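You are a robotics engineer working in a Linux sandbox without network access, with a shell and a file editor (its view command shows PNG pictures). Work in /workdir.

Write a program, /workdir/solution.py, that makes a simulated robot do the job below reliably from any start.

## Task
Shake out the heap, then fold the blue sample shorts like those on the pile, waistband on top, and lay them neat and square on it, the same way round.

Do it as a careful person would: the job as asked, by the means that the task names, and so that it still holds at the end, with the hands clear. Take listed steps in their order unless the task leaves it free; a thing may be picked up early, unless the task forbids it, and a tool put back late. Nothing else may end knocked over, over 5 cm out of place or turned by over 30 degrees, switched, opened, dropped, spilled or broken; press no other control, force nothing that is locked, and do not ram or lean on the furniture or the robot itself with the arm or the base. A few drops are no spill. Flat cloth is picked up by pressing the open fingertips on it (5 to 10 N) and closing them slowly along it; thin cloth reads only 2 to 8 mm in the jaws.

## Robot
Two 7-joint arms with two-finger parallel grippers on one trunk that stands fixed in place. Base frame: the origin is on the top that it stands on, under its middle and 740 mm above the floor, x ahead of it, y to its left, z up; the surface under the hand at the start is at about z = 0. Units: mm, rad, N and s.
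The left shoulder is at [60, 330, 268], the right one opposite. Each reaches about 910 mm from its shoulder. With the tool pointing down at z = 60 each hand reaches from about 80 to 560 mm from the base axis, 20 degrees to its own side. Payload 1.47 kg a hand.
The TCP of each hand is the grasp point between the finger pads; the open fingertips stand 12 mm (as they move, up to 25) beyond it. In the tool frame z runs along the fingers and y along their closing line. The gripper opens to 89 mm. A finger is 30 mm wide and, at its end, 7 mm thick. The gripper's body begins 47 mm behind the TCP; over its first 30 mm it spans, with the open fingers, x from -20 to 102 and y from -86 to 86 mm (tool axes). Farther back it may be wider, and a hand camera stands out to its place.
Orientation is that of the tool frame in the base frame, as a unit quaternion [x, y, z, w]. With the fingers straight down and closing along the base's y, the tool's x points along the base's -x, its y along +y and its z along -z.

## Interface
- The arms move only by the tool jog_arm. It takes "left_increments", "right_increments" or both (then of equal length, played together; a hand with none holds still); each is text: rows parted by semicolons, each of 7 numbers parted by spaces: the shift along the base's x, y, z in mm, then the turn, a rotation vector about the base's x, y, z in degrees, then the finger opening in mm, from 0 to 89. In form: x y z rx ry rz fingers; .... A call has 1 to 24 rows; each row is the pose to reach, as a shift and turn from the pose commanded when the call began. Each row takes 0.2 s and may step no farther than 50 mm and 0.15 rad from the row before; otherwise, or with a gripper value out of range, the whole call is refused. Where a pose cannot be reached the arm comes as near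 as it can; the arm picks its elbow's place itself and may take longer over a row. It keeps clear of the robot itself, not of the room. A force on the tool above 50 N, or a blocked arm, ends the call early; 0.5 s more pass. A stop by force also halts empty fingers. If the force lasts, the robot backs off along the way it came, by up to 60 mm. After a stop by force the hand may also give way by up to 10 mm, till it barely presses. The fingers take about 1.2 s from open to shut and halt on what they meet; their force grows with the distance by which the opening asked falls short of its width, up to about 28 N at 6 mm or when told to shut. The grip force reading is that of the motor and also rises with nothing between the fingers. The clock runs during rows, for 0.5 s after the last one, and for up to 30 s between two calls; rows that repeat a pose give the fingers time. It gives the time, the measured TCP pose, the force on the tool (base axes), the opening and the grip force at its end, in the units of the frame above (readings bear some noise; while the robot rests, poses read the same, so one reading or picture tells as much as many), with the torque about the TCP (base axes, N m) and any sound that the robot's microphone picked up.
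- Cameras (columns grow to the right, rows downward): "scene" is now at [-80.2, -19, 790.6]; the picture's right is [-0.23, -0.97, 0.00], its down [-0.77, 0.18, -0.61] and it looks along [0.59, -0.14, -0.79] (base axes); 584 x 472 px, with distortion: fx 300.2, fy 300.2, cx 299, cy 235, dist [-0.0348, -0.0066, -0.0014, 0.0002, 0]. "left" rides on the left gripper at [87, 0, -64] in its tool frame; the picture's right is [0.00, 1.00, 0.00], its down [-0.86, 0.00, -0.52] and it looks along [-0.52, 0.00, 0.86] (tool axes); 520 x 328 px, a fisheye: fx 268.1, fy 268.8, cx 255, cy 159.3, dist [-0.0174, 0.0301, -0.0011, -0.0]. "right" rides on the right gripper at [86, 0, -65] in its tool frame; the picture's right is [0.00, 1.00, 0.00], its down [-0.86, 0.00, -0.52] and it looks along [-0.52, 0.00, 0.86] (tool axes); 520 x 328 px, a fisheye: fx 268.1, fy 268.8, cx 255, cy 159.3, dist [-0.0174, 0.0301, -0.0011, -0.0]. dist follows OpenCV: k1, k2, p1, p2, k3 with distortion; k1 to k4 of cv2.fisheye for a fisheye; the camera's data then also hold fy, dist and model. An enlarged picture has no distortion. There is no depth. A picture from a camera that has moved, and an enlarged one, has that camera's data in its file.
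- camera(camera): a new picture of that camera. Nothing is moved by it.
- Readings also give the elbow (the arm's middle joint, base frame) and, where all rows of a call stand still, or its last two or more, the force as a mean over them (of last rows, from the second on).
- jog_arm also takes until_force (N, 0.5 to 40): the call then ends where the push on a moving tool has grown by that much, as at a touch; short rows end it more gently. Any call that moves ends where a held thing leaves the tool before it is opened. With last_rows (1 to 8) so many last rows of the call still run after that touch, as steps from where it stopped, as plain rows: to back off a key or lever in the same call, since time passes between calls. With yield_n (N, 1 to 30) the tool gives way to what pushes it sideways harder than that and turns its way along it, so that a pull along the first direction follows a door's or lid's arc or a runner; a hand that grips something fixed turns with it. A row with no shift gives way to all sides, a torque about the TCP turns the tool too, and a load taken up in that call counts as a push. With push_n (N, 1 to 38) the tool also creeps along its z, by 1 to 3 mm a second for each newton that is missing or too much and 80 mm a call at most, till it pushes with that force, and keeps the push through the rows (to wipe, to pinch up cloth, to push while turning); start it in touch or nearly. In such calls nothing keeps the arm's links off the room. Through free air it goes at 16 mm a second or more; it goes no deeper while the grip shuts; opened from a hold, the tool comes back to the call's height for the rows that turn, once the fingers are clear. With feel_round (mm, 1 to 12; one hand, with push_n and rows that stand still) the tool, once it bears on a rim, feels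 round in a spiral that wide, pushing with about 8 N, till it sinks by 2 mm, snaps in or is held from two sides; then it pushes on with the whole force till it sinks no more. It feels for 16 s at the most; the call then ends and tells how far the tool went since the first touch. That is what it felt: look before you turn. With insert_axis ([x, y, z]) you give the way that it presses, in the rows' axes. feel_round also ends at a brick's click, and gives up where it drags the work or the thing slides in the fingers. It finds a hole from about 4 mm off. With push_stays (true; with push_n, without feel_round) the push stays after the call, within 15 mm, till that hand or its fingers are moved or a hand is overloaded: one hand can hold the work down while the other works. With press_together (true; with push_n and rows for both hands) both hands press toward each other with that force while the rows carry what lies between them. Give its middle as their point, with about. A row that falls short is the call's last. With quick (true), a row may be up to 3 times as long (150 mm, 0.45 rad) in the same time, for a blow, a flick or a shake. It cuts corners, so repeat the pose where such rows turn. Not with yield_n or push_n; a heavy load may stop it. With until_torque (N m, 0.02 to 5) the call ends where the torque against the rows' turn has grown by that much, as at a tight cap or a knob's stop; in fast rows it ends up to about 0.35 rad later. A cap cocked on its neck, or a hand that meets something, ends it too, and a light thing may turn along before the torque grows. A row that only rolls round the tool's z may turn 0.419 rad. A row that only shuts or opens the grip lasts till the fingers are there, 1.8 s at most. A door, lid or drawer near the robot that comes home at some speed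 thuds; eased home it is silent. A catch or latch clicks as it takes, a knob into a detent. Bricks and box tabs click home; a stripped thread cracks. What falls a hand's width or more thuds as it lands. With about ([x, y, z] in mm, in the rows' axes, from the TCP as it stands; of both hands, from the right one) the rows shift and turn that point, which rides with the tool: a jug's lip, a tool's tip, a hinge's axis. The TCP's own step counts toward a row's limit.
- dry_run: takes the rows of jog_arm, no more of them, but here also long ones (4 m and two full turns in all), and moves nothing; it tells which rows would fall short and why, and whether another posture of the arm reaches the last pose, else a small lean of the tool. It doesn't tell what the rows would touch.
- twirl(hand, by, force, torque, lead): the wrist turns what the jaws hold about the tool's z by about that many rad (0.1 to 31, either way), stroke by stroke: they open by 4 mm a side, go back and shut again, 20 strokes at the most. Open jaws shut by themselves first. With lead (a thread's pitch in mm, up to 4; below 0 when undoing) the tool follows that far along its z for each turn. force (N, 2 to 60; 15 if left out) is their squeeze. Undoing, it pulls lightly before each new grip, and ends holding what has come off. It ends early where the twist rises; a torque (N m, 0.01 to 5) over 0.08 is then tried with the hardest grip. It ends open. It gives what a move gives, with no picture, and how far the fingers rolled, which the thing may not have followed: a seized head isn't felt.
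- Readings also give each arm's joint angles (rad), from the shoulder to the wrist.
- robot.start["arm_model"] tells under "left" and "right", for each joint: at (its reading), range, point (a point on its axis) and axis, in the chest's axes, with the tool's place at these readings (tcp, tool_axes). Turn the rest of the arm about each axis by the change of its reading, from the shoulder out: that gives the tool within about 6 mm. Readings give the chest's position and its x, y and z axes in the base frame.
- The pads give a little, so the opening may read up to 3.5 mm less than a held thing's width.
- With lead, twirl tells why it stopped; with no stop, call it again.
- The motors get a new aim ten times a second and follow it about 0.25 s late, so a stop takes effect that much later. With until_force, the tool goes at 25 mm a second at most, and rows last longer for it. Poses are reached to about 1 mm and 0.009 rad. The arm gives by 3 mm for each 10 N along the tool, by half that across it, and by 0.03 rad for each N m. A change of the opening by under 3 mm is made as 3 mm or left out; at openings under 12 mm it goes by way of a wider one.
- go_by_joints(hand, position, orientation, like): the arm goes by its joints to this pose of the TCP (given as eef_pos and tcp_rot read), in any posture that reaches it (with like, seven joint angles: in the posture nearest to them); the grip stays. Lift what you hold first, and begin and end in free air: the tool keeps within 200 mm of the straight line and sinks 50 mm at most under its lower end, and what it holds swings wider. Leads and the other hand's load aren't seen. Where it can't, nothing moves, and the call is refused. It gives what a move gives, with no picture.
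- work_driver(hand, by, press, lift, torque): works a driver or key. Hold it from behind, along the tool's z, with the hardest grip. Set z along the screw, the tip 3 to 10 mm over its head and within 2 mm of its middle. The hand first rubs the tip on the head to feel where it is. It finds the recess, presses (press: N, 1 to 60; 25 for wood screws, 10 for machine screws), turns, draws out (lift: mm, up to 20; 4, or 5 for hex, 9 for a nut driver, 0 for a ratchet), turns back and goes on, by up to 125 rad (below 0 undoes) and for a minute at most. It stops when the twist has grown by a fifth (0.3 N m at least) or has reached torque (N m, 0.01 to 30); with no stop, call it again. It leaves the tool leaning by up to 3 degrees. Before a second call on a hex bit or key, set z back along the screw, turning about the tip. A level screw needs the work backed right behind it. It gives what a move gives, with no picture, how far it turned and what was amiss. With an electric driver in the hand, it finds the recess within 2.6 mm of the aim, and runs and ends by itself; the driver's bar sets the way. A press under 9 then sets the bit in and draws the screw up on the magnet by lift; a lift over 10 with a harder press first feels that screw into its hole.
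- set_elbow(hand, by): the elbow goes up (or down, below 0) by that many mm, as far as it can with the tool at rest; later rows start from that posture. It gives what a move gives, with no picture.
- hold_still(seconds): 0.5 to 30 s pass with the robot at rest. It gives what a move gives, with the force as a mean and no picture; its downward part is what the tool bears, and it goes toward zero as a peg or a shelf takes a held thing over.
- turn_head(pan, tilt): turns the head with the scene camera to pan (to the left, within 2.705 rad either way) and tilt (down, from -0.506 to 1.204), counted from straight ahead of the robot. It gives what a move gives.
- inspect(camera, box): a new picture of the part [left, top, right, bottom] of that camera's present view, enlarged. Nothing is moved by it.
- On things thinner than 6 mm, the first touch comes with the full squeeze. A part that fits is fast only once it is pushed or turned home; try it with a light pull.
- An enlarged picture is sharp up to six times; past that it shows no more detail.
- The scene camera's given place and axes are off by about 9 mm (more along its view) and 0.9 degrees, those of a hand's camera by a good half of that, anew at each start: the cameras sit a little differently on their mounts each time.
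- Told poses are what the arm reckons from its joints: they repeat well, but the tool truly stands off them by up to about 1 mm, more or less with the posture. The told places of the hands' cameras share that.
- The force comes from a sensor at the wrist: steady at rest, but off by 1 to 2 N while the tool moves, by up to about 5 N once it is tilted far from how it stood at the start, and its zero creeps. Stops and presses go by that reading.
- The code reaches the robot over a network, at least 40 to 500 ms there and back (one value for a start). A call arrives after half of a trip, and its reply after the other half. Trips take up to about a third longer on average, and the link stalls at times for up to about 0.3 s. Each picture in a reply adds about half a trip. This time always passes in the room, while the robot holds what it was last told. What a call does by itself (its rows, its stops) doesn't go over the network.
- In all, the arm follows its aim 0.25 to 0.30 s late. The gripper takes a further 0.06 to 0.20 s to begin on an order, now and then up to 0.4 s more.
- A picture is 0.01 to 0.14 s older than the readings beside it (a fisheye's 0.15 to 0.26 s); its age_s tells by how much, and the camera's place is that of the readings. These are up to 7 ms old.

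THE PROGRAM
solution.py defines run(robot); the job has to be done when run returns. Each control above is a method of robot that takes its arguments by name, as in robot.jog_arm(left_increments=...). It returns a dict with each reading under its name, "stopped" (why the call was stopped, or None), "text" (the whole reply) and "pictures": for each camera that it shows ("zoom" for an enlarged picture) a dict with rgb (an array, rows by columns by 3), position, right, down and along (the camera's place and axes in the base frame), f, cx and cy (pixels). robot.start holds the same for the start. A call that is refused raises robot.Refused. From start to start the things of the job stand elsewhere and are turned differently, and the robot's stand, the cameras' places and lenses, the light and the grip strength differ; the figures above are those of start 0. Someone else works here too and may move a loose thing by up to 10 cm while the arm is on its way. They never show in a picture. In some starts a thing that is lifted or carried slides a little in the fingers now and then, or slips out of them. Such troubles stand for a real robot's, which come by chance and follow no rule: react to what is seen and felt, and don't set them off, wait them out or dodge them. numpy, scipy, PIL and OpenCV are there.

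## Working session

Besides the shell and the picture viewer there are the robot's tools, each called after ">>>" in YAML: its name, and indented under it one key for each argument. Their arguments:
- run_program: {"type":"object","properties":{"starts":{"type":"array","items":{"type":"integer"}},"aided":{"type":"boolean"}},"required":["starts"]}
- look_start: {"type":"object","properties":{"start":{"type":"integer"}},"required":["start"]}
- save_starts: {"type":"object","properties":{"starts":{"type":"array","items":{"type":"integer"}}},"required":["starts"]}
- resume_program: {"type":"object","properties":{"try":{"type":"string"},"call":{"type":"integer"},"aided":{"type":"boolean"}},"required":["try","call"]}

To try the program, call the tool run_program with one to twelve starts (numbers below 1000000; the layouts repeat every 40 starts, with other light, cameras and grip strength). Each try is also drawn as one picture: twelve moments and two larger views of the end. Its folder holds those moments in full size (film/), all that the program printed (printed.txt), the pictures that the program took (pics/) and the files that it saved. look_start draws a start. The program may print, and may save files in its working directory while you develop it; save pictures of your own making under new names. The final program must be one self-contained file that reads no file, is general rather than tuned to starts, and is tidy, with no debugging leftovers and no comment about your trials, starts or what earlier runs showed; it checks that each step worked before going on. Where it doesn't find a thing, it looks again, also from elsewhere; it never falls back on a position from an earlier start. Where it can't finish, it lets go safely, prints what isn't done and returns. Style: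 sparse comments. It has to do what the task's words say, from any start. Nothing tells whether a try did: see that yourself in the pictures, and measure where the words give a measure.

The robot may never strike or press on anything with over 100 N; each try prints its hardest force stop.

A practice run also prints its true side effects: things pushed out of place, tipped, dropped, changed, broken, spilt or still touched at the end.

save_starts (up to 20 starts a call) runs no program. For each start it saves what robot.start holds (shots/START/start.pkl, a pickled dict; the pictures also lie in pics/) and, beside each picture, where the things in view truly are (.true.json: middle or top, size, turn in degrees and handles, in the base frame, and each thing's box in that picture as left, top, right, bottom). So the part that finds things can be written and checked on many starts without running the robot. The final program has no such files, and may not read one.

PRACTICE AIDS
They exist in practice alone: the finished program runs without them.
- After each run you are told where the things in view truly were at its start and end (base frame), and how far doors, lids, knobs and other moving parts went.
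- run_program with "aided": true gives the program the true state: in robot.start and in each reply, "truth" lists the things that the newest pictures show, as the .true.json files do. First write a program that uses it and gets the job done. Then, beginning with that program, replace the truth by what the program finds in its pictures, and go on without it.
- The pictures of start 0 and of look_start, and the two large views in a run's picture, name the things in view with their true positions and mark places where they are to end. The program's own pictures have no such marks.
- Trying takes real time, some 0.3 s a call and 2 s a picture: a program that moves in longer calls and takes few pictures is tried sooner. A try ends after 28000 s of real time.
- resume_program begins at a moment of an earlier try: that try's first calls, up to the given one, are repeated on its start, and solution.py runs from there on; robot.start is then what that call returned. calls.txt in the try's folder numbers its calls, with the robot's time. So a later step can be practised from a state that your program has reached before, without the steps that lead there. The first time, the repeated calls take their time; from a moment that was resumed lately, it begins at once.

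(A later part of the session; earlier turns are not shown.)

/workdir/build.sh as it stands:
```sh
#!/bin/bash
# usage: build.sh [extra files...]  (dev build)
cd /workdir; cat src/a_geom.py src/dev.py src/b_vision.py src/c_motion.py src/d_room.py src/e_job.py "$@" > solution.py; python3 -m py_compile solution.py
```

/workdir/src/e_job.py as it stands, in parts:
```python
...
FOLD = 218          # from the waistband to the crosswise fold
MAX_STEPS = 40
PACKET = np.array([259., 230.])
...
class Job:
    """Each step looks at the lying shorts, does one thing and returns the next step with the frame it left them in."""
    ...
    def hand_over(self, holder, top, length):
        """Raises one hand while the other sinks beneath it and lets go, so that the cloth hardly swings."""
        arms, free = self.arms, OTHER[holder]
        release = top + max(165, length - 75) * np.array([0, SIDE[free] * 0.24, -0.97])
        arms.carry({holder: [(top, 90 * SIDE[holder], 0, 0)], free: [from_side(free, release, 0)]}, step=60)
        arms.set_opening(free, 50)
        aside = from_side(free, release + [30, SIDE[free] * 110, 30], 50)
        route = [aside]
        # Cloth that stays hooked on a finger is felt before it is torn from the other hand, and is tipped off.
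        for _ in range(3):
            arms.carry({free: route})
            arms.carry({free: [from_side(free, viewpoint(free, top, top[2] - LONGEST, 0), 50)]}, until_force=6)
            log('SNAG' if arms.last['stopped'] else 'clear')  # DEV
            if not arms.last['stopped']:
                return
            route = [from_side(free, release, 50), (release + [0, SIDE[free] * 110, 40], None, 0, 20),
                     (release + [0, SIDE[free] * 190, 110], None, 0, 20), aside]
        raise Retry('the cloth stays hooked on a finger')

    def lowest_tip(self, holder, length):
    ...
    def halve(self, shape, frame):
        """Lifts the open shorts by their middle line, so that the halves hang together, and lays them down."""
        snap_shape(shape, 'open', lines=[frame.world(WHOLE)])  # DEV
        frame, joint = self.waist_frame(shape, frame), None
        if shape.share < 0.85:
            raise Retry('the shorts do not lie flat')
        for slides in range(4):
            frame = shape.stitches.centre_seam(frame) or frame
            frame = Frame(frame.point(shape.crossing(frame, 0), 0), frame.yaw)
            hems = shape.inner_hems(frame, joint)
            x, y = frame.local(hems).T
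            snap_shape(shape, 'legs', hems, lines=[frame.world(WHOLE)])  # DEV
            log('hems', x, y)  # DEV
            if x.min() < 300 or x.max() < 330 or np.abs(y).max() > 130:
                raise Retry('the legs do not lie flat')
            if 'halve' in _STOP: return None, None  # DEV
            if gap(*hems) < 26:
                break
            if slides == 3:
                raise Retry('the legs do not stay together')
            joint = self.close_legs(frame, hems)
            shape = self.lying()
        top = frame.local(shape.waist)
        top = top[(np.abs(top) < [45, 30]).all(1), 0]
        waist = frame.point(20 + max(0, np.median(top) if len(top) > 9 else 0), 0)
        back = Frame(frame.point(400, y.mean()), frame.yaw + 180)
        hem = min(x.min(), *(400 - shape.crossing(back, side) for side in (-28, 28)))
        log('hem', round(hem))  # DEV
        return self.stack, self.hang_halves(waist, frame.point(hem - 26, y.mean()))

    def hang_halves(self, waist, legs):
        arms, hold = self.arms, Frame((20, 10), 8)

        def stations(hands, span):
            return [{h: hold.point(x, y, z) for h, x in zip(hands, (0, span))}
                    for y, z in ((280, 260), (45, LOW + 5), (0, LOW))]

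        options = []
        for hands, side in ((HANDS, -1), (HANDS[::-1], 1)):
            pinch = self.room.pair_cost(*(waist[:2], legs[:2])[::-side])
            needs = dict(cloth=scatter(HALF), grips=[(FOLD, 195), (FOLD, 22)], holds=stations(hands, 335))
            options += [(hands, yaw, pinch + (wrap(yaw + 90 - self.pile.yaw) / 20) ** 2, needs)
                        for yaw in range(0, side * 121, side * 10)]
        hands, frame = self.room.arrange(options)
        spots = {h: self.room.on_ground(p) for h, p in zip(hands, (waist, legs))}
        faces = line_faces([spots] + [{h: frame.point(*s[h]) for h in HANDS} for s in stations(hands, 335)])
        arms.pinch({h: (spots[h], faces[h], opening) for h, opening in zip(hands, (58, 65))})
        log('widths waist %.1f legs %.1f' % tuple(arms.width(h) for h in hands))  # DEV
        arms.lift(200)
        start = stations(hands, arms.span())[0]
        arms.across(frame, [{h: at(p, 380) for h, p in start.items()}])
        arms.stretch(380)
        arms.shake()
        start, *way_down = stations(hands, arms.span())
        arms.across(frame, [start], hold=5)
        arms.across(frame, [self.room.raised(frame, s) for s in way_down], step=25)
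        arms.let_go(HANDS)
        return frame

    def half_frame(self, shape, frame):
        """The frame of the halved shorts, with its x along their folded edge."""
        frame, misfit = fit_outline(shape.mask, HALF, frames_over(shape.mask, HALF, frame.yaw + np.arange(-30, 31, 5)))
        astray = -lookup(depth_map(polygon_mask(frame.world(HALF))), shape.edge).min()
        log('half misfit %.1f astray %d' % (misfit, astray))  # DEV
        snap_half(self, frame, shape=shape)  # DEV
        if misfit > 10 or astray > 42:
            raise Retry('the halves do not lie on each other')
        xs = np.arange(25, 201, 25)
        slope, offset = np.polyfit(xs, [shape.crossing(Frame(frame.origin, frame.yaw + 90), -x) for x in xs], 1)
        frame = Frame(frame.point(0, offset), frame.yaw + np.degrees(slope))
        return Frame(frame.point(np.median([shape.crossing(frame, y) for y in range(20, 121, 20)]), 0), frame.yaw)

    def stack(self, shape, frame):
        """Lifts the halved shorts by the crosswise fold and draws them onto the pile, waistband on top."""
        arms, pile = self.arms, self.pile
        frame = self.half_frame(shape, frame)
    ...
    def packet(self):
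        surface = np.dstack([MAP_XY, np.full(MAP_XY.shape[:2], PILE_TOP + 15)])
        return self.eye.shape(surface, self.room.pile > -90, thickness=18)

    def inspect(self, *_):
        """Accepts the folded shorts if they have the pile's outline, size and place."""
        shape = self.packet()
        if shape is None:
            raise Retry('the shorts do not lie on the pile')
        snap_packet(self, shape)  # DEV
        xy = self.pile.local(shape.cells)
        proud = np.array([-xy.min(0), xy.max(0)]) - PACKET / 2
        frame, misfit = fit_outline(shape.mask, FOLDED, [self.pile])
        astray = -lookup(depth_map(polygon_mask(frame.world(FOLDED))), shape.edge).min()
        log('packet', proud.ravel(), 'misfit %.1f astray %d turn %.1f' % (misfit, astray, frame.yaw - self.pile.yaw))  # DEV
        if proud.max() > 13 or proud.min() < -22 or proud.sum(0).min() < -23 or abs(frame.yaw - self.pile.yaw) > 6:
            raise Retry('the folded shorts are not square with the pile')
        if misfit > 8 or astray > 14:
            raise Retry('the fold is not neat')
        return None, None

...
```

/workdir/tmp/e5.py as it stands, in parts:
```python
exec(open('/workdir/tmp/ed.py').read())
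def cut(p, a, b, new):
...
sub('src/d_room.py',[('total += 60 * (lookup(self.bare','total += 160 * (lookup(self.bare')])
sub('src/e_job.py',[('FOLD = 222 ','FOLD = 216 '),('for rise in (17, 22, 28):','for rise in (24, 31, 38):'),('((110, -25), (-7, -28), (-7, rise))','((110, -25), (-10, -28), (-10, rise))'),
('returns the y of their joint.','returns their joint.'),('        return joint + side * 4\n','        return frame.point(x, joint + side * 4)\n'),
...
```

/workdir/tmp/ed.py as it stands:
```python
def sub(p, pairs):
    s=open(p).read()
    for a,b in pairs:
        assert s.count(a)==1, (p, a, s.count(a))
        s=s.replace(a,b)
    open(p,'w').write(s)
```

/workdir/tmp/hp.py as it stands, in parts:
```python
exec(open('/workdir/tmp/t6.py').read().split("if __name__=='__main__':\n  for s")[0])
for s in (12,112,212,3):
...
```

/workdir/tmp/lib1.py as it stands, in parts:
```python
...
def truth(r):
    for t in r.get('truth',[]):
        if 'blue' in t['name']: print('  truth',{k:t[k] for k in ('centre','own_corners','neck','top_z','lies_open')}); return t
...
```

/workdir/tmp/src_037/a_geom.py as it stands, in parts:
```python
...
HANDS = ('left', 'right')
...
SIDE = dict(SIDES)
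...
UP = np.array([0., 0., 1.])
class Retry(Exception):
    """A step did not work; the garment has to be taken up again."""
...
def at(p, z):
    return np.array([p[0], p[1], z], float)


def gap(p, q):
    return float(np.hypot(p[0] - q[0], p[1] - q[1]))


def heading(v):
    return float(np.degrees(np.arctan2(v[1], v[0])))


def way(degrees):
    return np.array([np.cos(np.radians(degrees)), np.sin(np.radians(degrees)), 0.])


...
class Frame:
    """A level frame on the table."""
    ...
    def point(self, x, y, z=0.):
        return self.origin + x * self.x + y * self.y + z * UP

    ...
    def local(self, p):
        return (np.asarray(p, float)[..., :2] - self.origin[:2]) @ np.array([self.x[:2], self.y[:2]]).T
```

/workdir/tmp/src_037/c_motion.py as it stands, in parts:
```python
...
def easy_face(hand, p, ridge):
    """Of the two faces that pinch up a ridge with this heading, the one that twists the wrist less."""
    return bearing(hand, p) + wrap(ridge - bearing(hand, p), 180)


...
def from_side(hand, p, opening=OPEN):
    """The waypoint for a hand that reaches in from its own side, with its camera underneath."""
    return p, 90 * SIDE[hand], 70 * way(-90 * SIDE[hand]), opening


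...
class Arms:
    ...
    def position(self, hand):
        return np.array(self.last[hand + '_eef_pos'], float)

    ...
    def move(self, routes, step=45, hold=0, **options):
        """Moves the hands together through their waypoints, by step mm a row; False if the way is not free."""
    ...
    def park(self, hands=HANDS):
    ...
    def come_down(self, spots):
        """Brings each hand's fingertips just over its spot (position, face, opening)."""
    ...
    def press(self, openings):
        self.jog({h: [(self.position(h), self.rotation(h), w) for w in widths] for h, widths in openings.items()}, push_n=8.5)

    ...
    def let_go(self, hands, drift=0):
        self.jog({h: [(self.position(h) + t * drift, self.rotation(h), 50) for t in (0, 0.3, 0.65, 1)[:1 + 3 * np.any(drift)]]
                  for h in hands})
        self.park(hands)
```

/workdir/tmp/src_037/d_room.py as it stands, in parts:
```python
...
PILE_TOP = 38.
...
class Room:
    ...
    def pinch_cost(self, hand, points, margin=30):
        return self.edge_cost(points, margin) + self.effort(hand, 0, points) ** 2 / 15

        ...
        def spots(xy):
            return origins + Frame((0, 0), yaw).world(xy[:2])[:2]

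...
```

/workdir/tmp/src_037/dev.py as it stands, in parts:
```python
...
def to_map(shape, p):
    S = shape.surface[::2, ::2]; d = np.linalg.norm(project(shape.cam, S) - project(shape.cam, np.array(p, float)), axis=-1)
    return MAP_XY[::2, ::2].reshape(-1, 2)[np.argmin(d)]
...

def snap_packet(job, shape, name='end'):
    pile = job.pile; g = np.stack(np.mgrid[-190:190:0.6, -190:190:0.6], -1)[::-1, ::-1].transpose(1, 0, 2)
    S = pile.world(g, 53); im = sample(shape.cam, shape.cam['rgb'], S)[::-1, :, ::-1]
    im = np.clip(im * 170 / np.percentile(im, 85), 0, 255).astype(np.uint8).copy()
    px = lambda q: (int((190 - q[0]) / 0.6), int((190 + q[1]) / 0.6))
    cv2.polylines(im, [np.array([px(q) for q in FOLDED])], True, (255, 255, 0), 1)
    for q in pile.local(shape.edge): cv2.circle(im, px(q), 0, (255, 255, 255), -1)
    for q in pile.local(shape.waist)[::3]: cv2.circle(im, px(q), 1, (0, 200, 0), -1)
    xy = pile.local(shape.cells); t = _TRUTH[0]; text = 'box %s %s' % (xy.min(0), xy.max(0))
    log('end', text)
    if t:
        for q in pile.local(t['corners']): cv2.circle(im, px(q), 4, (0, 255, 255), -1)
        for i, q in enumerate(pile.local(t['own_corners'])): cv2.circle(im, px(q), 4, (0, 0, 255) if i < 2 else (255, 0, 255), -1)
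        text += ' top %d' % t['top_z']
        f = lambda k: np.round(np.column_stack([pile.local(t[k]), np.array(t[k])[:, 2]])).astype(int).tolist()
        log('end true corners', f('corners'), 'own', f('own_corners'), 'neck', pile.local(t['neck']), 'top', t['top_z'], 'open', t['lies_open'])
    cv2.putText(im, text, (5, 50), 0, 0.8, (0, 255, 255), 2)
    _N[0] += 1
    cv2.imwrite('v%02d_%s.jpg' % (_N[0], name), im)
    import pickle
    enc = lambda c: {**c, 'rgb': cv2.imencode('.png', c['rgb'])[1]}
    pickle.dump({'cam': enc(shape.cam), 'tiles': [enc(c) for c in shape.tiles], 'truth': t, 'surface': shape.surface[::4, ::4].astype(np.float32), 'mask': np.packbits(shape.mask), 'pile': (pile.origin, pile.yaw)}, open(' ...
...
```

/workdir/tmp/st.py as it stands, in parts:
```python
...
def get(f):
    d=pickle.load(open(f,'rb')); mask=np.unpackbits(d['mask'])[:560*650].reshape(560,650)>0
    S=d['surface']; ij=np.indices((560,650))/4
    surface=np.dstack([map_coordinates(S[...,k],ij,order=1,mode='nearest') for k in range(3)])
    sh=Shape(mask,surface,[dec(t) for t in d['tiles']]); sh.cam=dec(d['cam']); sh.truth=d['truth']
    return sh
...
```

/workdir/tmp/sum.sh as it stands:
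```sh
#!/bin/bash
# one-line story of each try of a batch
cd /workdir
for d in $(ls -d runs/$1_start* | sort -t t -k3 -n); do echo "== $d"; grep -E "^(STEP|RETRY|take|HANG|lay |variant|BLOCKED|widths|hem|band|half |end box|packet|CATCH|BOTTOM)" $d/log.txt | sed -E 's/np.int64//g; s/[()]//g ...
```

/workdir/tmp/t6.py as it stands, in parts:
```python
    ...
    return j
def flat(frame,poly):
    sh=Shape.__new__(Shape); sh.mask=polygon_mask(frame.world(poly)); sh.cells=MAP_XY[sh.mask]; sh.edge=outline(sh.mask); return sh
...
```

View /workdir/tmp/a.jpg

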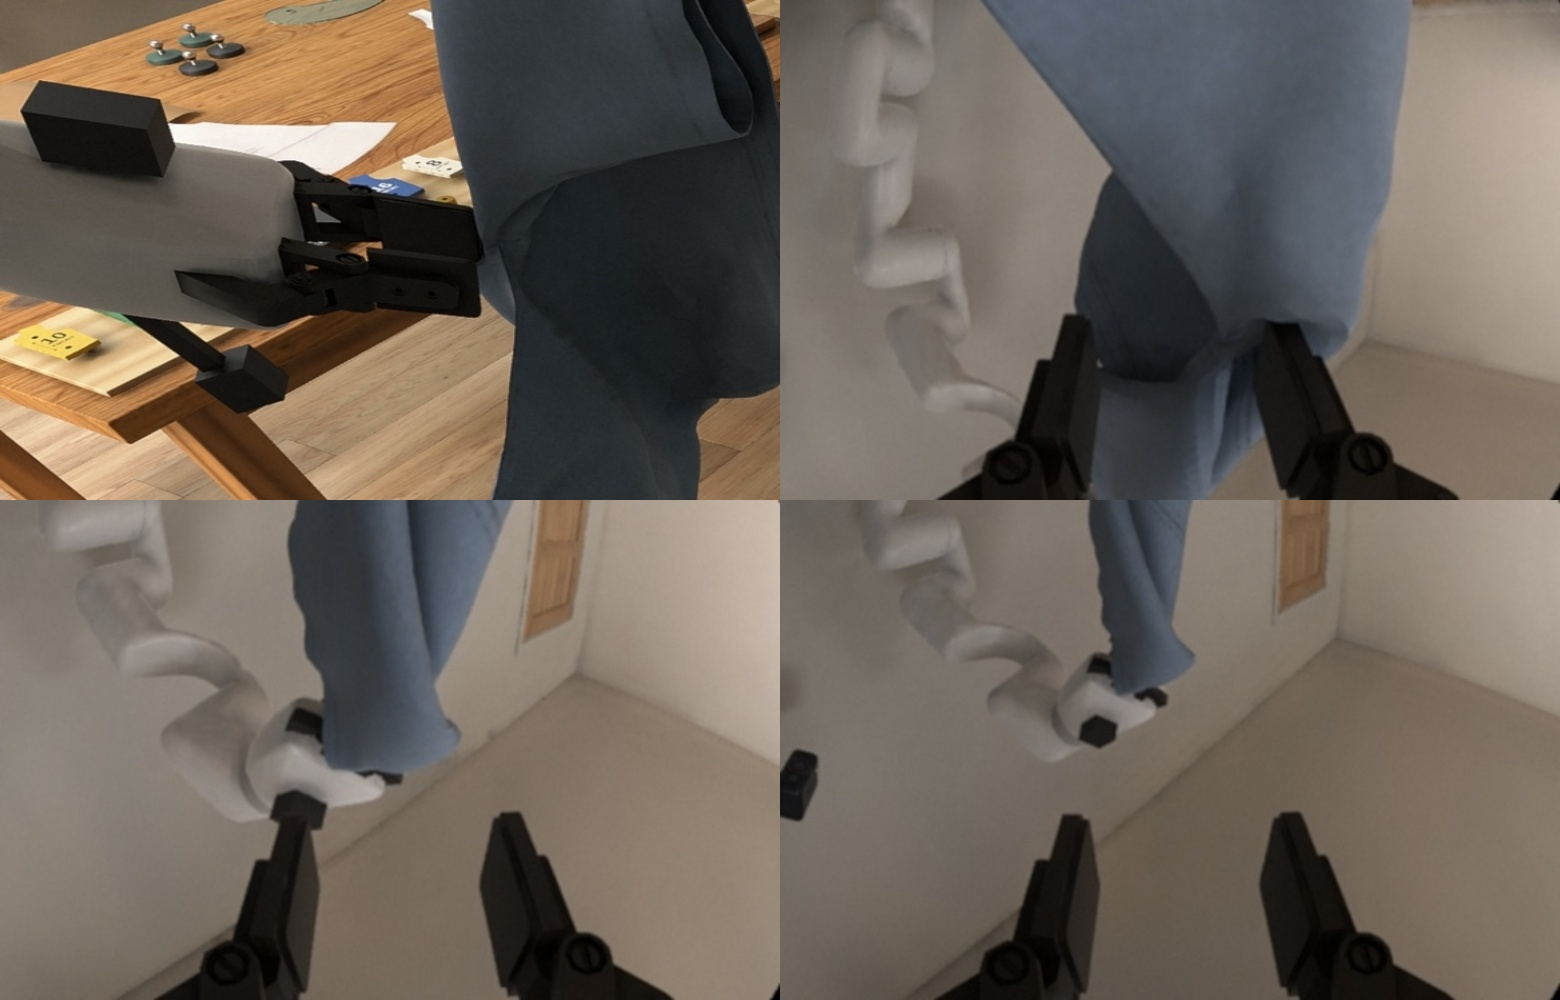

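```bash
cd /workdir && python3 - <<'E'
exec(open('tmp/ed.py').read())
sub('src/e_job.py',[
("""        # Cloth that stays hooked on a finger is felt before it is torn from the other hand, and is tipped off.
""","""        # Cloth that clings to a finger is felt before it is torn from the other hand, and is drawn off lengthwise.
"""),
("""            route = [from_side(free, release, 50), (release + [0, SIDE[free] * 110, 40], None, 0, 20),
                     (release + [0, SIDE[free] * 190, 110], None, 0, 20), aside]
        raise Retry('the cloth stays hooked on a finger')
""","""            route = [aside, (top + [0, SIDE[free] * 180, -70], None, 95 * way(-90 * SIDE[free]), 50), aside]
        raise Retry('the cloth clings to a finger')
"""),
])
E
cat > tmp/bf.py <<'E'
exec(open('/workdir/tmp/st.py').read().split("if __name__")[0])
from multiprocessing import Pool
def one(f):
    sh=get(f); C=np.array(sh.truth['own_corners']); W=np.array([to_map(sh,p) for p in C[2:]]); H=C[:2,:2]
    mid=W.mean(0); yaw=heading(H.mean(0)-mid); fr=Frame(mid,yaw)
    x,y=fr.local(sh.edge).T; sel=(x<50)&(np.abs(y)<115)
    wx=fr.local(sh.waist); wx=wx[(np.abs(wx)<[60,115]).all(1)]
    return '%s share %.2f band %.2f n %d Wgap %d Wz %s edge x %d..%d len %d'%(f[14:],sh.share,sh.band[sel].mean(),len(wx),gap(*W),C[2:,2],x[sel].min(),x[sel].max(),x.max()-np.median(x[sel]))
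if __name__=='__main__':
    with Pool(8) as p: print('\n'.join(p.map(one,sorted(glob.glob('/workdir/runs/03[4-7]*/v*_open.pkl')))))
E
python3 tmp/bf.py
```

```text
034_start44/v09_open.pkl share 0.92 band 1.00 n 341 Wgap 301 Wz [16. 12.] edge x -12..-1 len 395
034_start44/v10_open.pkl share 0.94 band 1.00 n 335 Wgap 305 Wz [16. 12.] edge x -14..0 len 404
034_start44/v11_open.pkl share 0.93 band 1.00 n 363 Wgap 307 Wz [16. 12.] edge x -15..-4 len 403
034_start50/v09_open.pkl share 0.96 band 1.00 n 337 Wgap 292 Wz [16. 19.] edge x -16..-8 len 379
034_start50/v10_open.pkl share 0.96 band 1.00 n 333 Wgap 292 Wz [16. 19.] edge x -20..-9 len 386
034_start50/v11_open.pkl share 0.95 band 1.00 n 334 Wgap 292 Wz [16. 19.] edge x -18..-12 len 397
034_start54/v09_open.pkl share 0.94 band 0.36 n 129 Wgap 288 Wz [31. 16.] edge x -21..-11 len 391
034_start54/v10_open.pkl share 0.95 band 0.30 n 105 Wgap 287 Wz [29. 17.] edge x -30..-17 len 395
034_start62/v16_open.pkl share 0.94 band 1.00 n 278 Wgap 310 Wz [17. 21.] edge x -29..-12 len 403
034_start69/v09_open.pkl share 0.82 band 0.18 n 74 Wgap 243 Wz [67. 23.] edge x -52..-36 len 351
034_start69/v14_open.pkl share 0.78 band 0.00 n 111 Wgap 262 Wz [51. 16.] edge x -51..-23 len 333
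034_start72/v11_open.pkl share 0.83 band 0.00 n 172 Wgap 229 Wz [34. 26.] edge x -37..-23 len 398
034_start72/v16_open.pkl share 0.81 band 0.02 n 265 Wgap 247 Wz [43. 19.] edge x -45..-22 len 389
034_start72/v17_open.pkl share 0.78 band 0.11 n 251 Wgap 257 Wz [45. 19.] edge x -52..-14 len 402
034_start75/v07_open.pkl share 0.84 band 0.02 n 168 Wgap 233 Wz [12. 62.] edge x -37..-19 len 386
034_start75/v08_open.pkl share 0.83 band 0.03 n 92 Wgap 228 Wz [12. 62.] edge x -39..-15 len 384
036_start120/v20_open.pkl share 0.99 band 1.00 n 222 Wgap 286 Wz [14. 25.] edge x -12..0 len 406
036_start121/v12_open.pkl share 0.99 band 0.98 n 264 Wgap 303 Wz [16. 15.] edge x -19..0 len 401
036_start123/v12_open.pkl share 0.95 band 1.00 n 332 Wgap 281 Wz [14. 54.] edge x -18..-4 len 388
036_start124/v12_open.pkl share 1.00 band 0.86 n 228 Wgap 300 Wz [16. 25.] edge x -14..-8 len 392
036_start125/v12_open.pkl share 0.90 band 0.68 n 157 Wgap 293 Wz [44. 16.] edge x -15..4 len 414
036_start126/v24_open.pkl share 1.01 band 0.78 n 188 Wgap 284 Wz [19. 12.] edge x -7..0 len 388
036_start127/v16_open.pkl share 0.94 band 1.00 n 287 Wgap 284 Wz [17. 26.] edge x -18..3 len 386
036_start128/v14_open.pkl share 1.04 band 1.00 n 327 Wgap 306 Wz [22. 14.] edge x -14..-5 len 391
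036_start129/v12_open.pkl share 0.93 band 1.00 n 289 Wgap 268 Wz [10. 56.] edge x -13..-4 len 397
036_start130/v14_open.pkl share 0.97 band 1.00 n 310 Wgap 292 Wz [17. 23.] edge x -16..-4 len 386
036_start131/v12_open.pkl share 1.03 band 0.38 n 42 Wgap 302 Wz [21. 17.] edge x -10..-2 len 396
037_start132/v20_open.pkl share 1.06 band 0.85 n 131 Wgap 300 Wz [17. 16.] edge x -22..-12 len 405
037_start133/v12_open.pkl share 0.92 band 0.00 n 20 Wgap 302 Wz [16. 29.] edge x -55..-41 len 350
037_start133/v22_open.pkl share 0.64 band 0.24 n 215 Wgap 284 Wz [ 5. 31.] edge x -144..33 len 305
037_start135/v24_open.pkl share 0.97 band 0.90 n 198 Wgap 308 Wz [19. 13.] edge x -20..-10 len 403
037_start136/v20_open.pkl share 0.83 band 0.33 n 214 Wgap 290 Wz [19. 30.] edge x -77..-47 len 370
037_start136/v28_open.pkl share 1.05 band 0.54 n 189 Wgap 308 Wz [20. 21.] edge x -17..-5 len 405
037_start137/v16_open.pkl share 0.99 band 1.00 n 338 Wgap 291 Wz [18. 21.] edge x -15..-3 len 407
037_start138/v20_open.pkl share 1.03 band 0.67 n 312 Wgap 291 Wz [20. 11.] edge x -18..-6 len 415
037_start139/v16_open.pkl share 1.01 band 1.00 n 357 Wgap 308 Wz [21. 18.] edge x -9..-1 len 396
037_start140/v12_open.pkl share 0.91 band 0.90 n 232 Wgap 308 Wz [22. 19.] edge x -29..-2 len 394
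037_start141/v20_open.pkl share 1.00 band 1.00 n 291 Wgap 302 Wz [21. 11.] edge x -18..-6 len 403
037_start142/v28_open.pkl share 0.96 band 0.97 n 301 Wgap 292 Wz [16. 18.] edge x -14..-1 len 387
037_start143/v20_open.pkl share 1.01 band 0.00 n 7 Wgap 297 Wz [21. 25.] edge x -13..3 len 392
```

```bash
cd /workdir && for d in runs/03[4-7]_start*; do grep -E "^hems" $d/log.txt | tr '\n' ' ' | sed "s|^|${d:5} |"; grep -q "^hems" $d/log.txt && echo; done
```

```text
034_start44 hems [360. 376.] [ 45. -45.] hems [371. 376.] [  0. -49.] hems [366. 366.] [-4. -4.] 
034_start50 hems [372. 363.] [ 45. -42.] hems [365. 360.] [  7. -43.] hems [365. 365.] [2. 2.] 
034_start54 hems [355. 387.] [ 44. -20.] hems [384. 384.] [-16. -16.] 
034_start62 hems [351. 382.] [ 45. -17.] 
034_start69 hems [341. 313.] [ 15. -59.] hems [312. 311.] [  2. -41.] 
034_start72 hems [372. 371.] [67. 21.] hems [373. 370.] [89.  4.] hems [368. 368.] [9. 9.] 
034_start75 hems [379. 362.] [ 18. -31.] hems [381. 381.] [15. 15.] 
036_start120 hems [377. 382.] [ 18. -42.] hems [378. 378.] [14. 14.] 
036_start121 hems [384. 384.] [  3. -43.] hems [388. 388.] [-0. -0.] 
036_start123 hems [370. 370.] [  4. -36.] hems [367. 367.] [1. 1.] 
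036_start124 hems [373. 375.] [ 18. -22.] hems [371. 371.] [15. 15.] 
036_start125 hems [380. 381.] [ 28. -33.] hems [379. 379.] [25. 25.] 
036_start126 hems [375. 371.] [ 26. -26.] hems [378. 372.] [29.  3.] hems [372. 372.] [7. 7.] 
036_start127 hems [366. 371.] [ 33. -13.] hems [372. 372.] [-10. -10.] 
036_start128 hems [384. 384.] [ 25. -44.] hems [379. 379.] [22. 22.] 
036_start129 hems [367. 367.] [ 32. -26.] hems [360. 360.] [-23. -23.] 
036_start130 hems [366. 372.] [ 22. -25.] hems [372. 372.] [19. 19.] 
036_start131 hems [381. 379.] [ 25. -34.] hems [376. 376.] [21. 21.] 
037_start132 hems [393. 394.] [ 28. -25.] hems [390. 390.] [3. 3.] 
037_start133 hems [330. 336.] [ 23. -27.] hems [329. 329.] [16. 16.] 
037_start135 hems [370. 382.] [ 14. -24.] hems [377. 377.] [9. 9.] 
037_start136 hems [385. 393.] [ 26. -47.] hems [386. 386.] [20. 20.] 
037_start137 hems [373. 372.] [ 26. -28.] hems [369. 369.] [9. 9.] 
037_start138 hems [391. 392.] [ 25. -27.] hems [387. 387.] [8. 8.] 
037_start139 hems [388. 375.] [ 13. -27.] hems [383. 383.] [-4. -4.] 
037_start140 hems [391. 389.] [ 34. -34.] hems [386. 386.] [16. 16.] 
037_start141 hems [385. 376.] [ 13. -23.] hems [380. 380.] [-5. -5.] 
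037_start142 hems [374. 372.] [  4. -28.] hems [373. 373.] [-9. -9.] 
037_start143 hems [374. 371.] [ 27. -29.] hems [369. 369.] [18. 18.] 
```

```bash
cd /workdir && grep -E "^(PAT|end true)" runs/037_start13[279]/log.txt | sed -E 's/corners.*own/own/' | cut -c1-200; ls runs/037_start143/film; python3 - <<'E'
import cv2,glob,numpy as np
fs=sorted(glob.glob('runs/037_start143/film/*')); print(fs[-3:])
ims=[cv2.imread(f) for f in fs[-2:]]; print([i.shape for i in ims])
im=cv2.imread('runs/037_start143/film.png'); print(im.shape)
E
```

```text
runs/037_start132/log.txt:end true own [[113, 60, 33], [123, 13, 41], [26, 89, 67], [29, 96, 42]] neck [-110.  111.] top 72.0 open 0.3
runs/037_start132/log.txt:PAT (-95, 85) 68.1
runs/037_start132/log.txt:PAT (-45, 90) 67.9
runs/037_start132/log.txt:PAT (0, 85) 68.1
runs/037_start132/log.txt:end true own [[113, 62, 33], [122, 14, 40], [27, 92, 59], [28, 99, 40]] neck [-110.  111.] top 71.0 open 0.3
runs/037_start132/log.txt:PAT (-90, -80) 70.3
runs/037_start132/log.txt:PAT (0, -85) 70.7
runs/037_start132/log.txt:PAT (70, -85) 72.7
runs/037_start132/log.txt:end true own [[113, 60, 32], [121, 14, 41], [26, 93, 60], [28, 98, 40]] neck [-112.  110.] top 68.0 open 0.31
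runs/037_start137/log.txt:end true own [[111, 32, 57], [99, 65, 48], [-1, 105, 42], [18, 105, 63]] neck [-123.  107.] top 71.0 open 0.32
runs/037_start137/log.txt:PAT (-95, 85) 67.8
runs/037_start137/log.txt:PAT (-45, 90) 67.7
runs/037_start137/log.txt:PAT (0, 85) 69.6
runs/037_start137/log.txt:end true own [[110, 32, 57], [98, 66, 48], [-2, 110, 37], [22, 105, 51]] neck [-123.  108.] top 71.0 open 0.32
runs/037_start137/log.txt:PAT (-90, -80) 70.8
runs/037_start137/log.txt:PAT (0, -85) 71.2
runs/037_start137/log.txt:PAT (70, -85) 72.3
runs/037_start137/log.txt:end true own [[111, 30, 54], [98, 65, 48], [-4, 109, 37], [21, 103, 50]] neck [-124.  108.] top 68.0 open 0.32
runs/037_start139/log.txt:end true own [[106, 54, 40], [121, 27, 39], [41, 91, 69], [14, 110, 45]] neck [-98. 116.] top 71.0 open 0.32
runs/037_start139/log.txt:PAT (-95, 85) 68.2
runs/037_start139/log.txt:PAT (-45, 90) 67.8
runs/037_start139/log.txt:PAT (0, 85) 67.9
runs/037_start139/log.txt:end true own [[105, 55, 40], [121, 27, 39], [42, 94, 59], [14, 112, 44]] neck [-102.  116.] top 66.0 open 0.32
runs/037_start139/log.txt:PAT (-90, -80) 70.1
runs/037_start139/log.txt:PAT (0, -85) 69.9
runs/037_start139/log.txt:PAT (70, -85) 69.4
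runs/037_start139/log.txt:end true own [[104, 54, 40], [120, 27, 39], [42, 93, 59], [14, 110, 44]] neck [-101.  115.] top 65.0 open 0.33
00_0s.png
01_16s.png
02_38s.png
03_55s.png
04_80s.png
05_107s.png
06_132s.png
07_166s.png
08_202s.png
09_229s.png
10_283s.png
11_318s.png
['runs/037_start143/film/09_229s.png', 'runs/037_start143/film/10_283s.png', 'runs/037_start143/film/11_318s.png']
[(400, 640, 3), (400, 640, 3)]
(1000, 1280, 3)
```

View /workdir/runs/037_start143/film.png

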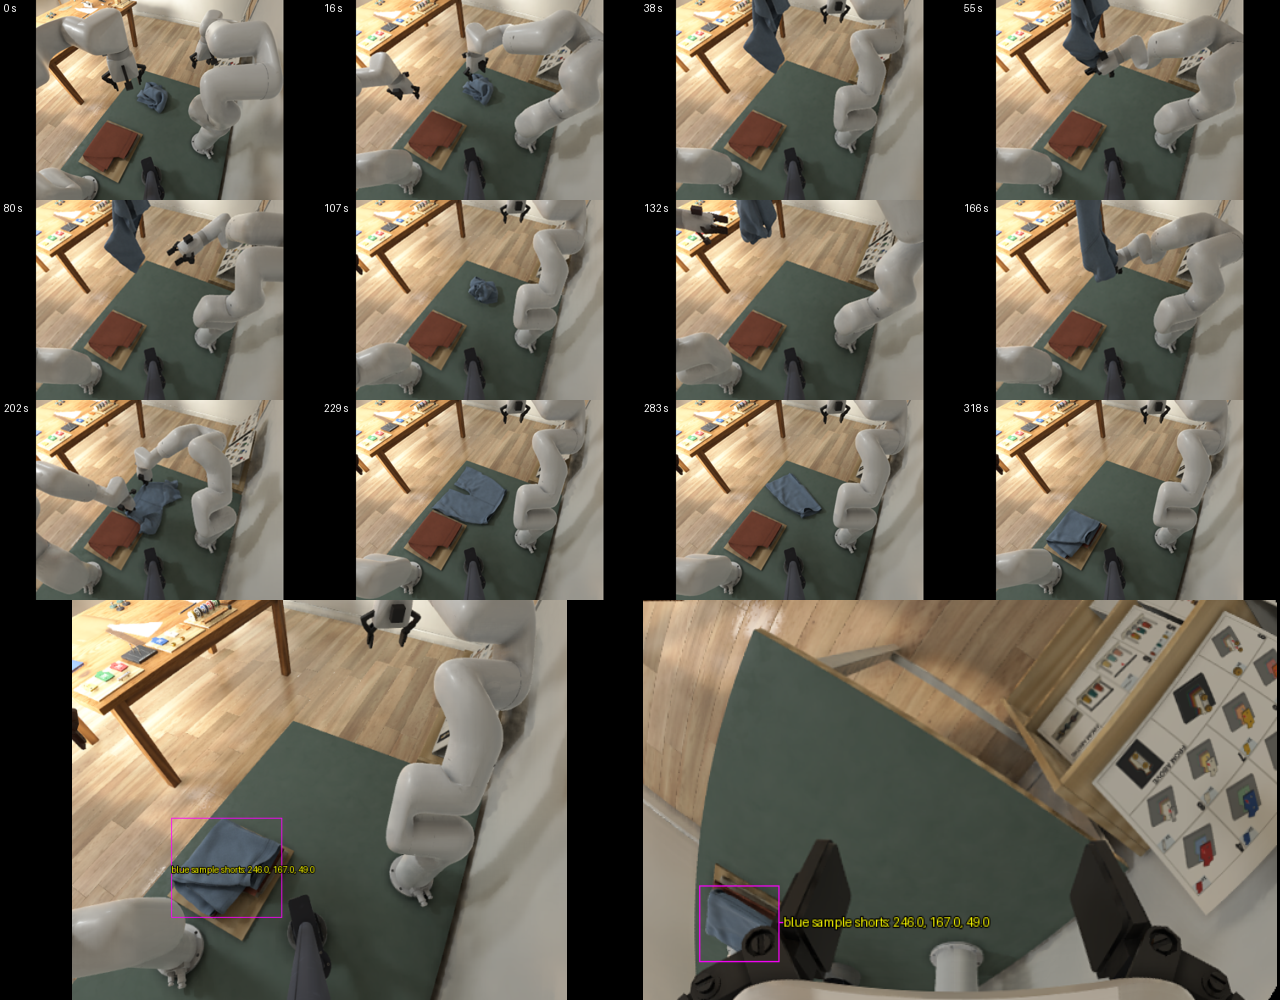

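```bash
cd /workdir && python3 - <<'E'
exec(open('tmp/ed.py').read())
sub('src/e_job.py',[
("if x.min() < 300 or x.max() < 330 or","if x.min() < 335 or x.max() < 352 or"),
("""        arms.let_go(HANDS)
        return self.inspect, pile
""","""        arms.let_go(HANDS)
        snap_packet(self, self.packet(), 'raw')  # DEV
        for xs, y in (((-95, -45, 0), 85), ((-90, -10, 70), -82)):
            self.pat([pile.point(x, y, PILE_TOP) for x in xs])
        return self.inspect, pile

    def pat(self, spots):
        \"\"\"Presses the folded shorts flat at these spots.\"\"\"
        arms = self.arms
        hand = min(HANDS, key=lambda h: self.room.pinch_cost(h, spots[1][:2]))
        with suppress(Missed):
            arms.come_down({hand: (spots[0] + 25 * UP, easy_face(hand, spots[1], self.pile.yaw), 0)})
            for spot in spots:
                above = [(p, None, None, 0) for p in (at(arms.position(hand), PILE_TOP + 60), spot + 60 * UP, spot + 30 * UP)]
                if arms.move({hand: above}):
                    arms.press({hand: [0] * 5})
        arms.move({hand: [(arms.position(hand) + 60 * UP, None, None, 0)]})
        arms.park([hand])
"""),
("if misfit > 8 or astray > 14:","if misfit > 8 or astray > 15:"),
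("MAX_STEPS = 40","MAX_STEPS = 28"),
])
sub('src/dev.py',[("def snap_packet(job, shape, name='end'):\n","def snap_packet(job, shape, name='end'):\n    if shape is None: return\n")])
E
sed -i 's/|CATCH|BOTTOM)/|CATCH|BOTTOM|SNAG)/' tmp/sum.sh
cat > tmp/x6.py <<'E'
_LIMIT[0] = 420
E
python3 - <<'E'
import re
s=open('/workdir/tmp/t6.py').read()
if 'snap_packet' not in s:
    s=s.replace("def flat(","snap_packet=lambda *a:None; Job.packet=lambda s:None\ndef flat(")
    open('/workdir/tmp/t6.py','w').write(s)
E
python3 tmp/t6.py 24 25 26 27 129 230 31 32 33 34 35 | cut -c1-200; ./build.sh tmp/x6.py
```

```text
24  4% 0% | open [ 325. -215.] 36 half [ 280. -260.] 10 min 34 lean [10.  3.]
25  0% 0% | open [ 310. -200.] 36 half [ 280. -260.] 10 min 14 lean [24.  3.]
Traceback (most recent call last):
  File "/workdir/tmp/t6.py", line 15, in <module>
    j=synth(s); out=[]; log=lambda *a:out.append(' '.join(map(str,a))[:60]) if a[0][:5] in('BLOCK',) else None
  File "/workdir/tmp/t6.py", line 8, in synth
    j.arms.table=t; j.pile=Frame(*P[s]); j.room=Room(j.arms,np.ones((560,650),bool),j.pile); j.survey=lambda:j.pile
                                  ~^^^
KeyError: 26
```

```bash
cd /workdir && python3 tmp/t6.py 27 129 230 31 32 33 34 35 2 6 | cut -c1-200; ./build.sh tmp/x6.py
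```

```text
27  0% 0% | open [ 310. -200.] 36 half [ 280. -260.] 10 min 16 lean [35.  3.]
129  17% 0% | open [ 295. -140.] 42 half [ 370. -245.] 30 min 18 lean [18.  3.]
230  15% 0% | open [ 295. -185.] 36 half [ 280. -260.] 10 min 39 lean [7. 3.]
31  11% 0% | open [ 325. -215.] 36 half [ 280. -260.] 10 min 47 lean [6. 3.]
32  13% 0% | open [190. -50.] 0 half [160.  -5.] -60 min 29 lean [0. 3.]
33  1% 0% | open [ 310. -200.] 36 half [ 280. -260.] 10 min 25 lean [24.  3.]
34  0% 0% | open [ 310. -200.] 36 half [ 280. -260.] 10 min 20 lean [25.  3.]
35  19% 1% | open [190. -50.] 0 half [160. -65.] -50 min 31 lean [0. 3.]
2  2% 0% | open [190. -50.] 0 half [160.  25.] -60 min 37 lean [0. 3.]
6  1% 0% | open [190. -50.] -6 half [ 145. -110.] -10 min 61 lean [0. 3.]
```

>>> run_program:
  starts: [144,145,146,147,148,149,150,151,152,153,154,155]
  aided: true

```text
start 144: the program ran to its end; ended at 578 s after 310 calls; force stops 0; side effects: none; picture: runs/041_start144/film.png
truly, at the start (base frame, mm): blue sample shorts middle [484.0, -177.0, 28.0], its own corners (two of the hem, then the upper outer ends) [[458.0, -157.0, 1.0], [532.0, -219.0, 1.0], [517.0, -219.0, 15.0], [480.0, -225.0, 1.0]], the middle of its top edge [553.0, -220.0, 41.0], 24% lying open; folded shorts middle [253.0, 130.0, 30.0], turned 123.0 degrees; folded shorts middle [252.0, 122.0, 14.0], turned 121.0 degrees; sample board middle [252.0, 124.0, 3.0], turned 122.0 degrees; graded nest leaflet middle [543.0, -826.0, 120.0], turned 135.0 degrees
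truly, at the end (base frame, mm): blue sample shorts middle [273.0, 119.0, 48.0], its own corners (two of the hem, then the upper outer ends) [[184.0, 221.0, 39.0], [154.0, 201.0, 40.0], [152.0, 82.0, 35.0], [157.0, 94.0, 55.0]], the middle of its top edge [230.0, -32.0, 57.0], 31% lying open
Trying again: the folded shorts are not square with the pile.
The shorts lie folded on the pile.

start 145: the program ran to its end; ended at 260 s after 164 calls; force stops 0; side effects: none; picture: runs/041_start145/film.png
truly, at the start (base frame, mm): blue sample shorts middle [484.0, -178.0, 28.0], its own corners (two of the hem, then the upper outer ends) [[457.0, -158.0, 1.0], [531.0, -220.0, 1.0], [516.0, -220.0, 15.0], [480.0, -225.0, 1.0]], the middle of its top edge [552.0, -221.0, 41.0], 24% lying open; graded nest leaflet middle [541.0, -827.0, 120.0], turned 135.0 degrees; folded shorts middle [217.0, 174.0, 30.0], turned 132.0 degrees; folded shorts middle [217.0, 166.0, 14.0], turned 129.0 degrees
truly, at the end (base frame, mm): blue sample shorts middle [235.0, 163.0, 48.0], its own corners (two of the hem, then the upper outer ends) [[105.0, 242.0, 49.0], [97.0, 220.0, 45.0], [123.0, 115.0, 36.0], [127.0, 113.0, 59.0]], the middle of its top edge [221.0, 2.0, 52.0], 31% lying open
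The shorts lie folded on the pile.

start 146: the program ran to its end; ended at 429 s after 239 calls; force stops 0; side effects: none; picture: runs/041_start146/film.png
truly, at the start (base frame, mm): blue sample shorts middle [317.0, -167.0, 28.0], its own corners (two of the hem, then the upper outer ends) [[313.0, -135.0, 1.0], [321.0, -231.0, 1.0], [310.0, -221.0, 15.0], [281.0, -198.0, 1.0]], the middle of its top edge [335.0, -247.0, 41.0], 24% lying open
truly, at the end (base frame, mm): blue sample shorts middle [310.0, 287.0, 48.0], its own corners (two of the hem, then the upper outer ends) [[238.0, 409.0, 42.0], [228.0, 380.0, 41.0], [186.0, 282.0, 26.0], [193.0, 309.0, 51.0]], the middle of its top edge [215.0, 166.0, 70.0], 31% lying open; folded shorts middle [298.0, 314.0, 30.0], turned 104.0 degrees; folded shorts middle [293.0, 307.0, 14.0], turned 102.0 degrees; sample board middle [293.0, 308.0, 3.0], turned 103.0 degrees
Trying again: the legs do not lie flat.
Trying again: the folded shorts are not square with the pile.
Not done: the shorts are not folded on the pile, as time.

start 147: the program ran to its end; ended at 280 s after 168 calls; force stops 0; side effects: none; picture: runs/041_start147/film.png
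truly, at the start (base frame, mm): blue sample shorts middle [484.0, -177.0, 28.0], its own corners (two of the hem, then the upper outer ends) [[458.0, -157.0, 1.0], [532.0, -219.0, 1.0], [517.0, -219.0, 15.0], [480.0, -225.0, 1.0]], the middle of its top edge [553.0, -220.0, 41.0], 24% lying open; folded shorts middle [176.0, 140.0, 30.0], turned 144.0 degrees; folded shorts middle [178.0, 131.0, 14.0], turned 142.0 degrees; sample board middle [178.0, 133.0, 3.0], turned 143.0 degrees
truly, at the end (base frame, mm): blue sample shorts middle [192.0, 140.0, 48.0], its own corners (two of the hem, then the upper outer ends) [[65.0, 188.0, 50.0], [57.0, 148.0, 48.0], [100.0, 52.0, 38.0], [83.0, 78.0, 52.0]], the middle of its top edge [205.0, -14.0, 59.0], 32% lying open
The shorts lie folded on the pile.

start 148: the program ran to its end; ended at 320 s after 166 calls; force stops 0; side effects: none; picture: runs/041_start148/film.png
truly, at the start (base frame, mm): blue sample shorts middle [484.0, -177.0, 28.0], its own corners (two of the hem, then the upper outer ends) [[458.0, -157.0, 1.0], [532.0, -219.0, 1.0], [517.0, -219.0, 15.0], [480.0, -225.0, 1.0]], the middle of its top edge [553.0, -220.0, 41.0], 24% lying open; folded shorts middle [268.0, 100.0, 30.0], turned 138.0 degrees; folded shorts middle [269.0, 92.0, 14.0], turned 135.0 degrees; sample board middle [269.0, 94.0, 3.0], turned 136.0 degrees; graded nest leaflet middle [543.0, -826.0, 120.0], turned 135.0 degrees
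truly, at the end (base frame, mm): blue sample shorts middle [291.0, 90.0, 48.0], its own corners (two of the hem, then the upper outer ends) [[160.0, 157.0, 45.0], [153.0, 146.0, 51.0], [197.0, 0.0, 38.0], [180.0, 40.0, 50.0]], the middle of its top edge [291.0, -61.0, 73.0], 32% lying open
The shorts lie folded on the pile.

start 149: the program ran to its end; ended at 442 s after 302 calls; force stops 0; side effects: none; picture: runs/041_start149/film.png
truly, at the start (base frame, mm): blue sample shorts middle [451.0, -152.0, 32.0], its own corners (two of the hem, then the upper outer ends) [[394.0, -152.0, 1.0], [504.0, -222.0, 2.0], [513.0, -162.0, 2.0], [424.0, -59.0, 1.0]], the middle of its top edge [530.0, -79.0, 4.0], 23% lying open; folded shorts middle [214.0, 80.0, 30.0], turned 142.0 degrees; folded shorts middle [215.0, 72.0, 14.0], turned 140.0 degrees; sample board middle [215.0, 74.0, 3.0], turned 141.0 degrees
truly, at the end (base frame, mm): blue sample shorts middle [377.0, -116.0, 19.0], its own corners (two of the hem, then the upper outer ends) [[401.0, -369.0, 18.0], [278.0, 56.0, 39.0], [421.0, 89.0, 8.0], [570.0, -159.0, 6.0]], the middle of its top edge [507.0, -32.0, 1.0], 56% lying open
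Trying again: the waistband does not lie straight.
Trying again: the shorts do not lie flat.
Trying again: the legs do not lie flat.
Trying again: the legs do not lie flat.
Not done: the shorts are not folded on the pile, as time.

start 150: the program ran to its end; ended at 265 s after 172 calls; force stops 0; side effects: none; picture: runs/041_start150/film.png
truly, at the start (base frame, mm): blue sample shorts middle [487.0, -187.0, 32.0], its own corners (two of the hem, then the upper outer ends) [[429.0, -187.0, 1.0], [539.0, -257.0, 2.0], [549.0, -198.0, 2.0], [460.0, -95.0, 1.0]], the middle of its top edge [565.0, -114.0, 4.0], 23% lying open; folded shorts middle [295.0, 148.0, 30.0], turned 134.0 degrees; folded shorts middle [295.0, 140.0, 14.0], turned 132.0 degrees; sample board middle [295.0, 142.0, 3.0], turned 133.0 degrees
truly, at the end (base frame, mm): blue sample shorts middle [318.0, 141.0, 48.0], its own corners (two of the hem, then the upper outer ends) [[188.0, 215.0, 48.0], [189.0, 190.0, 63.0], [204.0, 93.0, 42.0], [212.0, 86.0, 67.0]], the middle of its top edge [299.0, -25.0, 53.0], 31% lying open
Trying again: a pinch came up empty.
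The shorts lie folded on the pile.

start 151: the program ran to its end; ended at 259 s after 156 calls; force stops 0; side effects: none; picture: runs/041_start151/film.png
truly, at the start (base frame, mm): blue sample shorts middle [486.0, -188.0, 32.0], its own corners (two of the hem, then the upper outer ends) [[429.0, -187.0, 1.0], [539.0, -257.0, 2.0], [548.0, -198.0, 2.0], [459.0, -95.0, 1.0]], the middle of its top edge [565.0, -114.0, 4.0], 23% lying open; folded shorts middle [303.0, 123.0, 30.0], turned 142.0 degrees; folded shorts middle [305.0, 115.0, 14.0], turned 139.0 degrees; sample board middle [304.0, 117.0, 3.0], turned 140.0 degrees; graded nest leaflet middle [542.0, -826.0, 120.0], turned 135.0 degrees
truly, at the end (base frame, mm): blue sample shorts middle [324.0, 117.0, 48.0], its own corners (two of the hem, then the upper outer ends) [[189.0, 169.0, 41.0], [186.0, 135.0, 41.0], [220.0, 56.0, 39.0], [229.0, 57.0, 63.0]], the middle of its top edge [331.0, -42.0, 52.0], 31% lying open
The shorts lie folded on the pile.

start 152: the program ran to its end; ended at 365 s after 203 calls; force stops 0; side effects: none; picture: runs/041_start152/film.png
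truly, at the start (base frame, mm): blue sample shorts middle [324.0, -163.0, 32.0], its own corners (two of the hem, then the upper outer ends) [[365.0, -204.0, 1.0], [337.0, -77.0, 2.0], [288.0, -112.0, 2.0], [278.0, -248.0, 1.0]], the middle of its top edge [217.0, -160.0, 4.0], 23% lying open; folded shorts middle [321.0, 201.0, 30.0], turned 67.0 degrees; folded shorts middle [314.0, 197.0, 14.0], turned 65.0 degrees; sample board middle [316.0, 198.0, 3.0], turned 66.0 degrees
truly, at the end (base frame, mm): blue sample shorts middle [320.0, 174.0, 48.0], its own corners (two of the hem, then the upper outer ends) [[330.0, 305.0, 39.0], [312.0, 316.0, 50.0], [217.0, 242.0, 45.0], [236.0, 263.0, 55.0]], the middle of its top edge [174.0, 127.0, 65.0], 31% lying open; folded shorts middle [324.0, 199.0, 30.0], turned 67.0 degrees
The shorts lie folded on the pile.

start 153: the program ran to its end; ended at 424 s after 262 calls; force stops 0; side effects: none; picture: runs/041_start153/film.png
truly, at the start (base frame, mm): blue sample shorts middle [488.0, -180.0, 28.0], its own corners (two of the hem, then the upper outer ends) [[515.0, -200.0, 1.0], [441.0, -138.0, 1.0], [456.0, -137.0, 15.0], [493.0, -132.0, 1.0]], the middle of its top edge [420.0, -137.0, 41.0], 24% lying open; graded nest leaflet middle [541.0, -827.0, 120.0], turned 135.0 degrees; folded shorts middle [206.0, 128.0, 30.0], turned 136.0 degrees; folded shorts middle [206.0, 119.0, 14.0], turned 134.0 degrees
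truly, at the end (base frame, mm): blue sample shorts middle [222.0, 122.0, 48.0], its own corners (two of the hem, then the upper outer ends) [[83.0, 158.0, 41.0], [113.0, 202.0, 50.0], [120.0, 83.0, 64.0], [110.0, 73.0, 38.0]], the middle of its top edge [203.0, -30.0, 40.0], 30% lying open
Trying again: the halves do not lie on each other.
Trying again: the folded shorts are not square with the pile.
Not done: the shorts are not folded on the pile, as time.

start 154: the program ran to its end; ended at 459 s after 328 calls; force stops 0; side effects: none; picture: runs/041_start154/film.png
truly, at the start (base frame, mm): blue sample shorts middle [489.0, -180.0, 28.0], its own corners (two of the hem, then the upper outer ends) [[515.0, -199.0, 1.0], [441.0, -138.0, 1.0], [456.0, -137.0, 15.0], [493.0, -132.0, 1.0]], the middle of its top edge [420.0, -136.0, 41.0], 24% lying open; folded shorts middle [185.0, 113.0, 30.0], turned 135.0 degrees; folded shorts middle [186.0, 105.0, 14.0], turned 133.0 degrees; sample board middle [186.0, 107.0, 3.0], turned 134.0 degrees; graded nest leaflet middle [542.0, -826.0, 120.0], turned 135.0 degrees
truly, at the end (base frame, mm): blue sample shorts middle [362.0, -79.0, 19.0], its own corners (two of the hem, then the upper outer ends) [[168.0, 37.0, 74.0], [478.0, -299.0, 1.0], [567.0, -119.0, 13.0], [400.0, 126.0, 15.0]], the middle of its top edge [484.0, 9.0, 4.0], 58% lying open
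Trying again: the halves do not lie on each other.
Trying again: the cloth slipped out of the fingers.
Not done: the shorts are not folded on the pile, as time.

start 155: the program ran to its end; ended at 265 s after 184 calls; force stops 0; side effects: none; picture: runs/041_start155/film.png
truly, at the start (base frame, mm): blue sample shorts middle [324.0, -163.0, 32.0], its own corners (two of the hem, then the upper outer ends) [[365.0, -204.0, 1.0], [337.0, -77.0, 2.0], [288.0, -112.0, 2.0], [278.0, -248.0, 1.0]], the middle of its top edge [217.0, -160.0, 4.0], 23% lying open; folded shorts middle [313.0, 160.0, 30.0], turned 93.0 degrees; folded shorts middle [308.0, 154.0, 14.0], turned 90.0 degrees; sample board middle [309.0, 155.0, 3.0], turned 92.0 degrees
truly, at the end (base frame, mm): blue sample shorts middle [320.0, 142.0, 48.0], its own corners (two of the hem, then the upper outer ends) [[268.0, 277.0, 43.0], [247.0, 256.0, 43.0], [194.0, 156.0, 33.0], [202.0, 187.0, 54.0]], the middle of its top edge [208.0, 37.0, 64.0], 33% lying open
The shorts lie folded on the pile.
```

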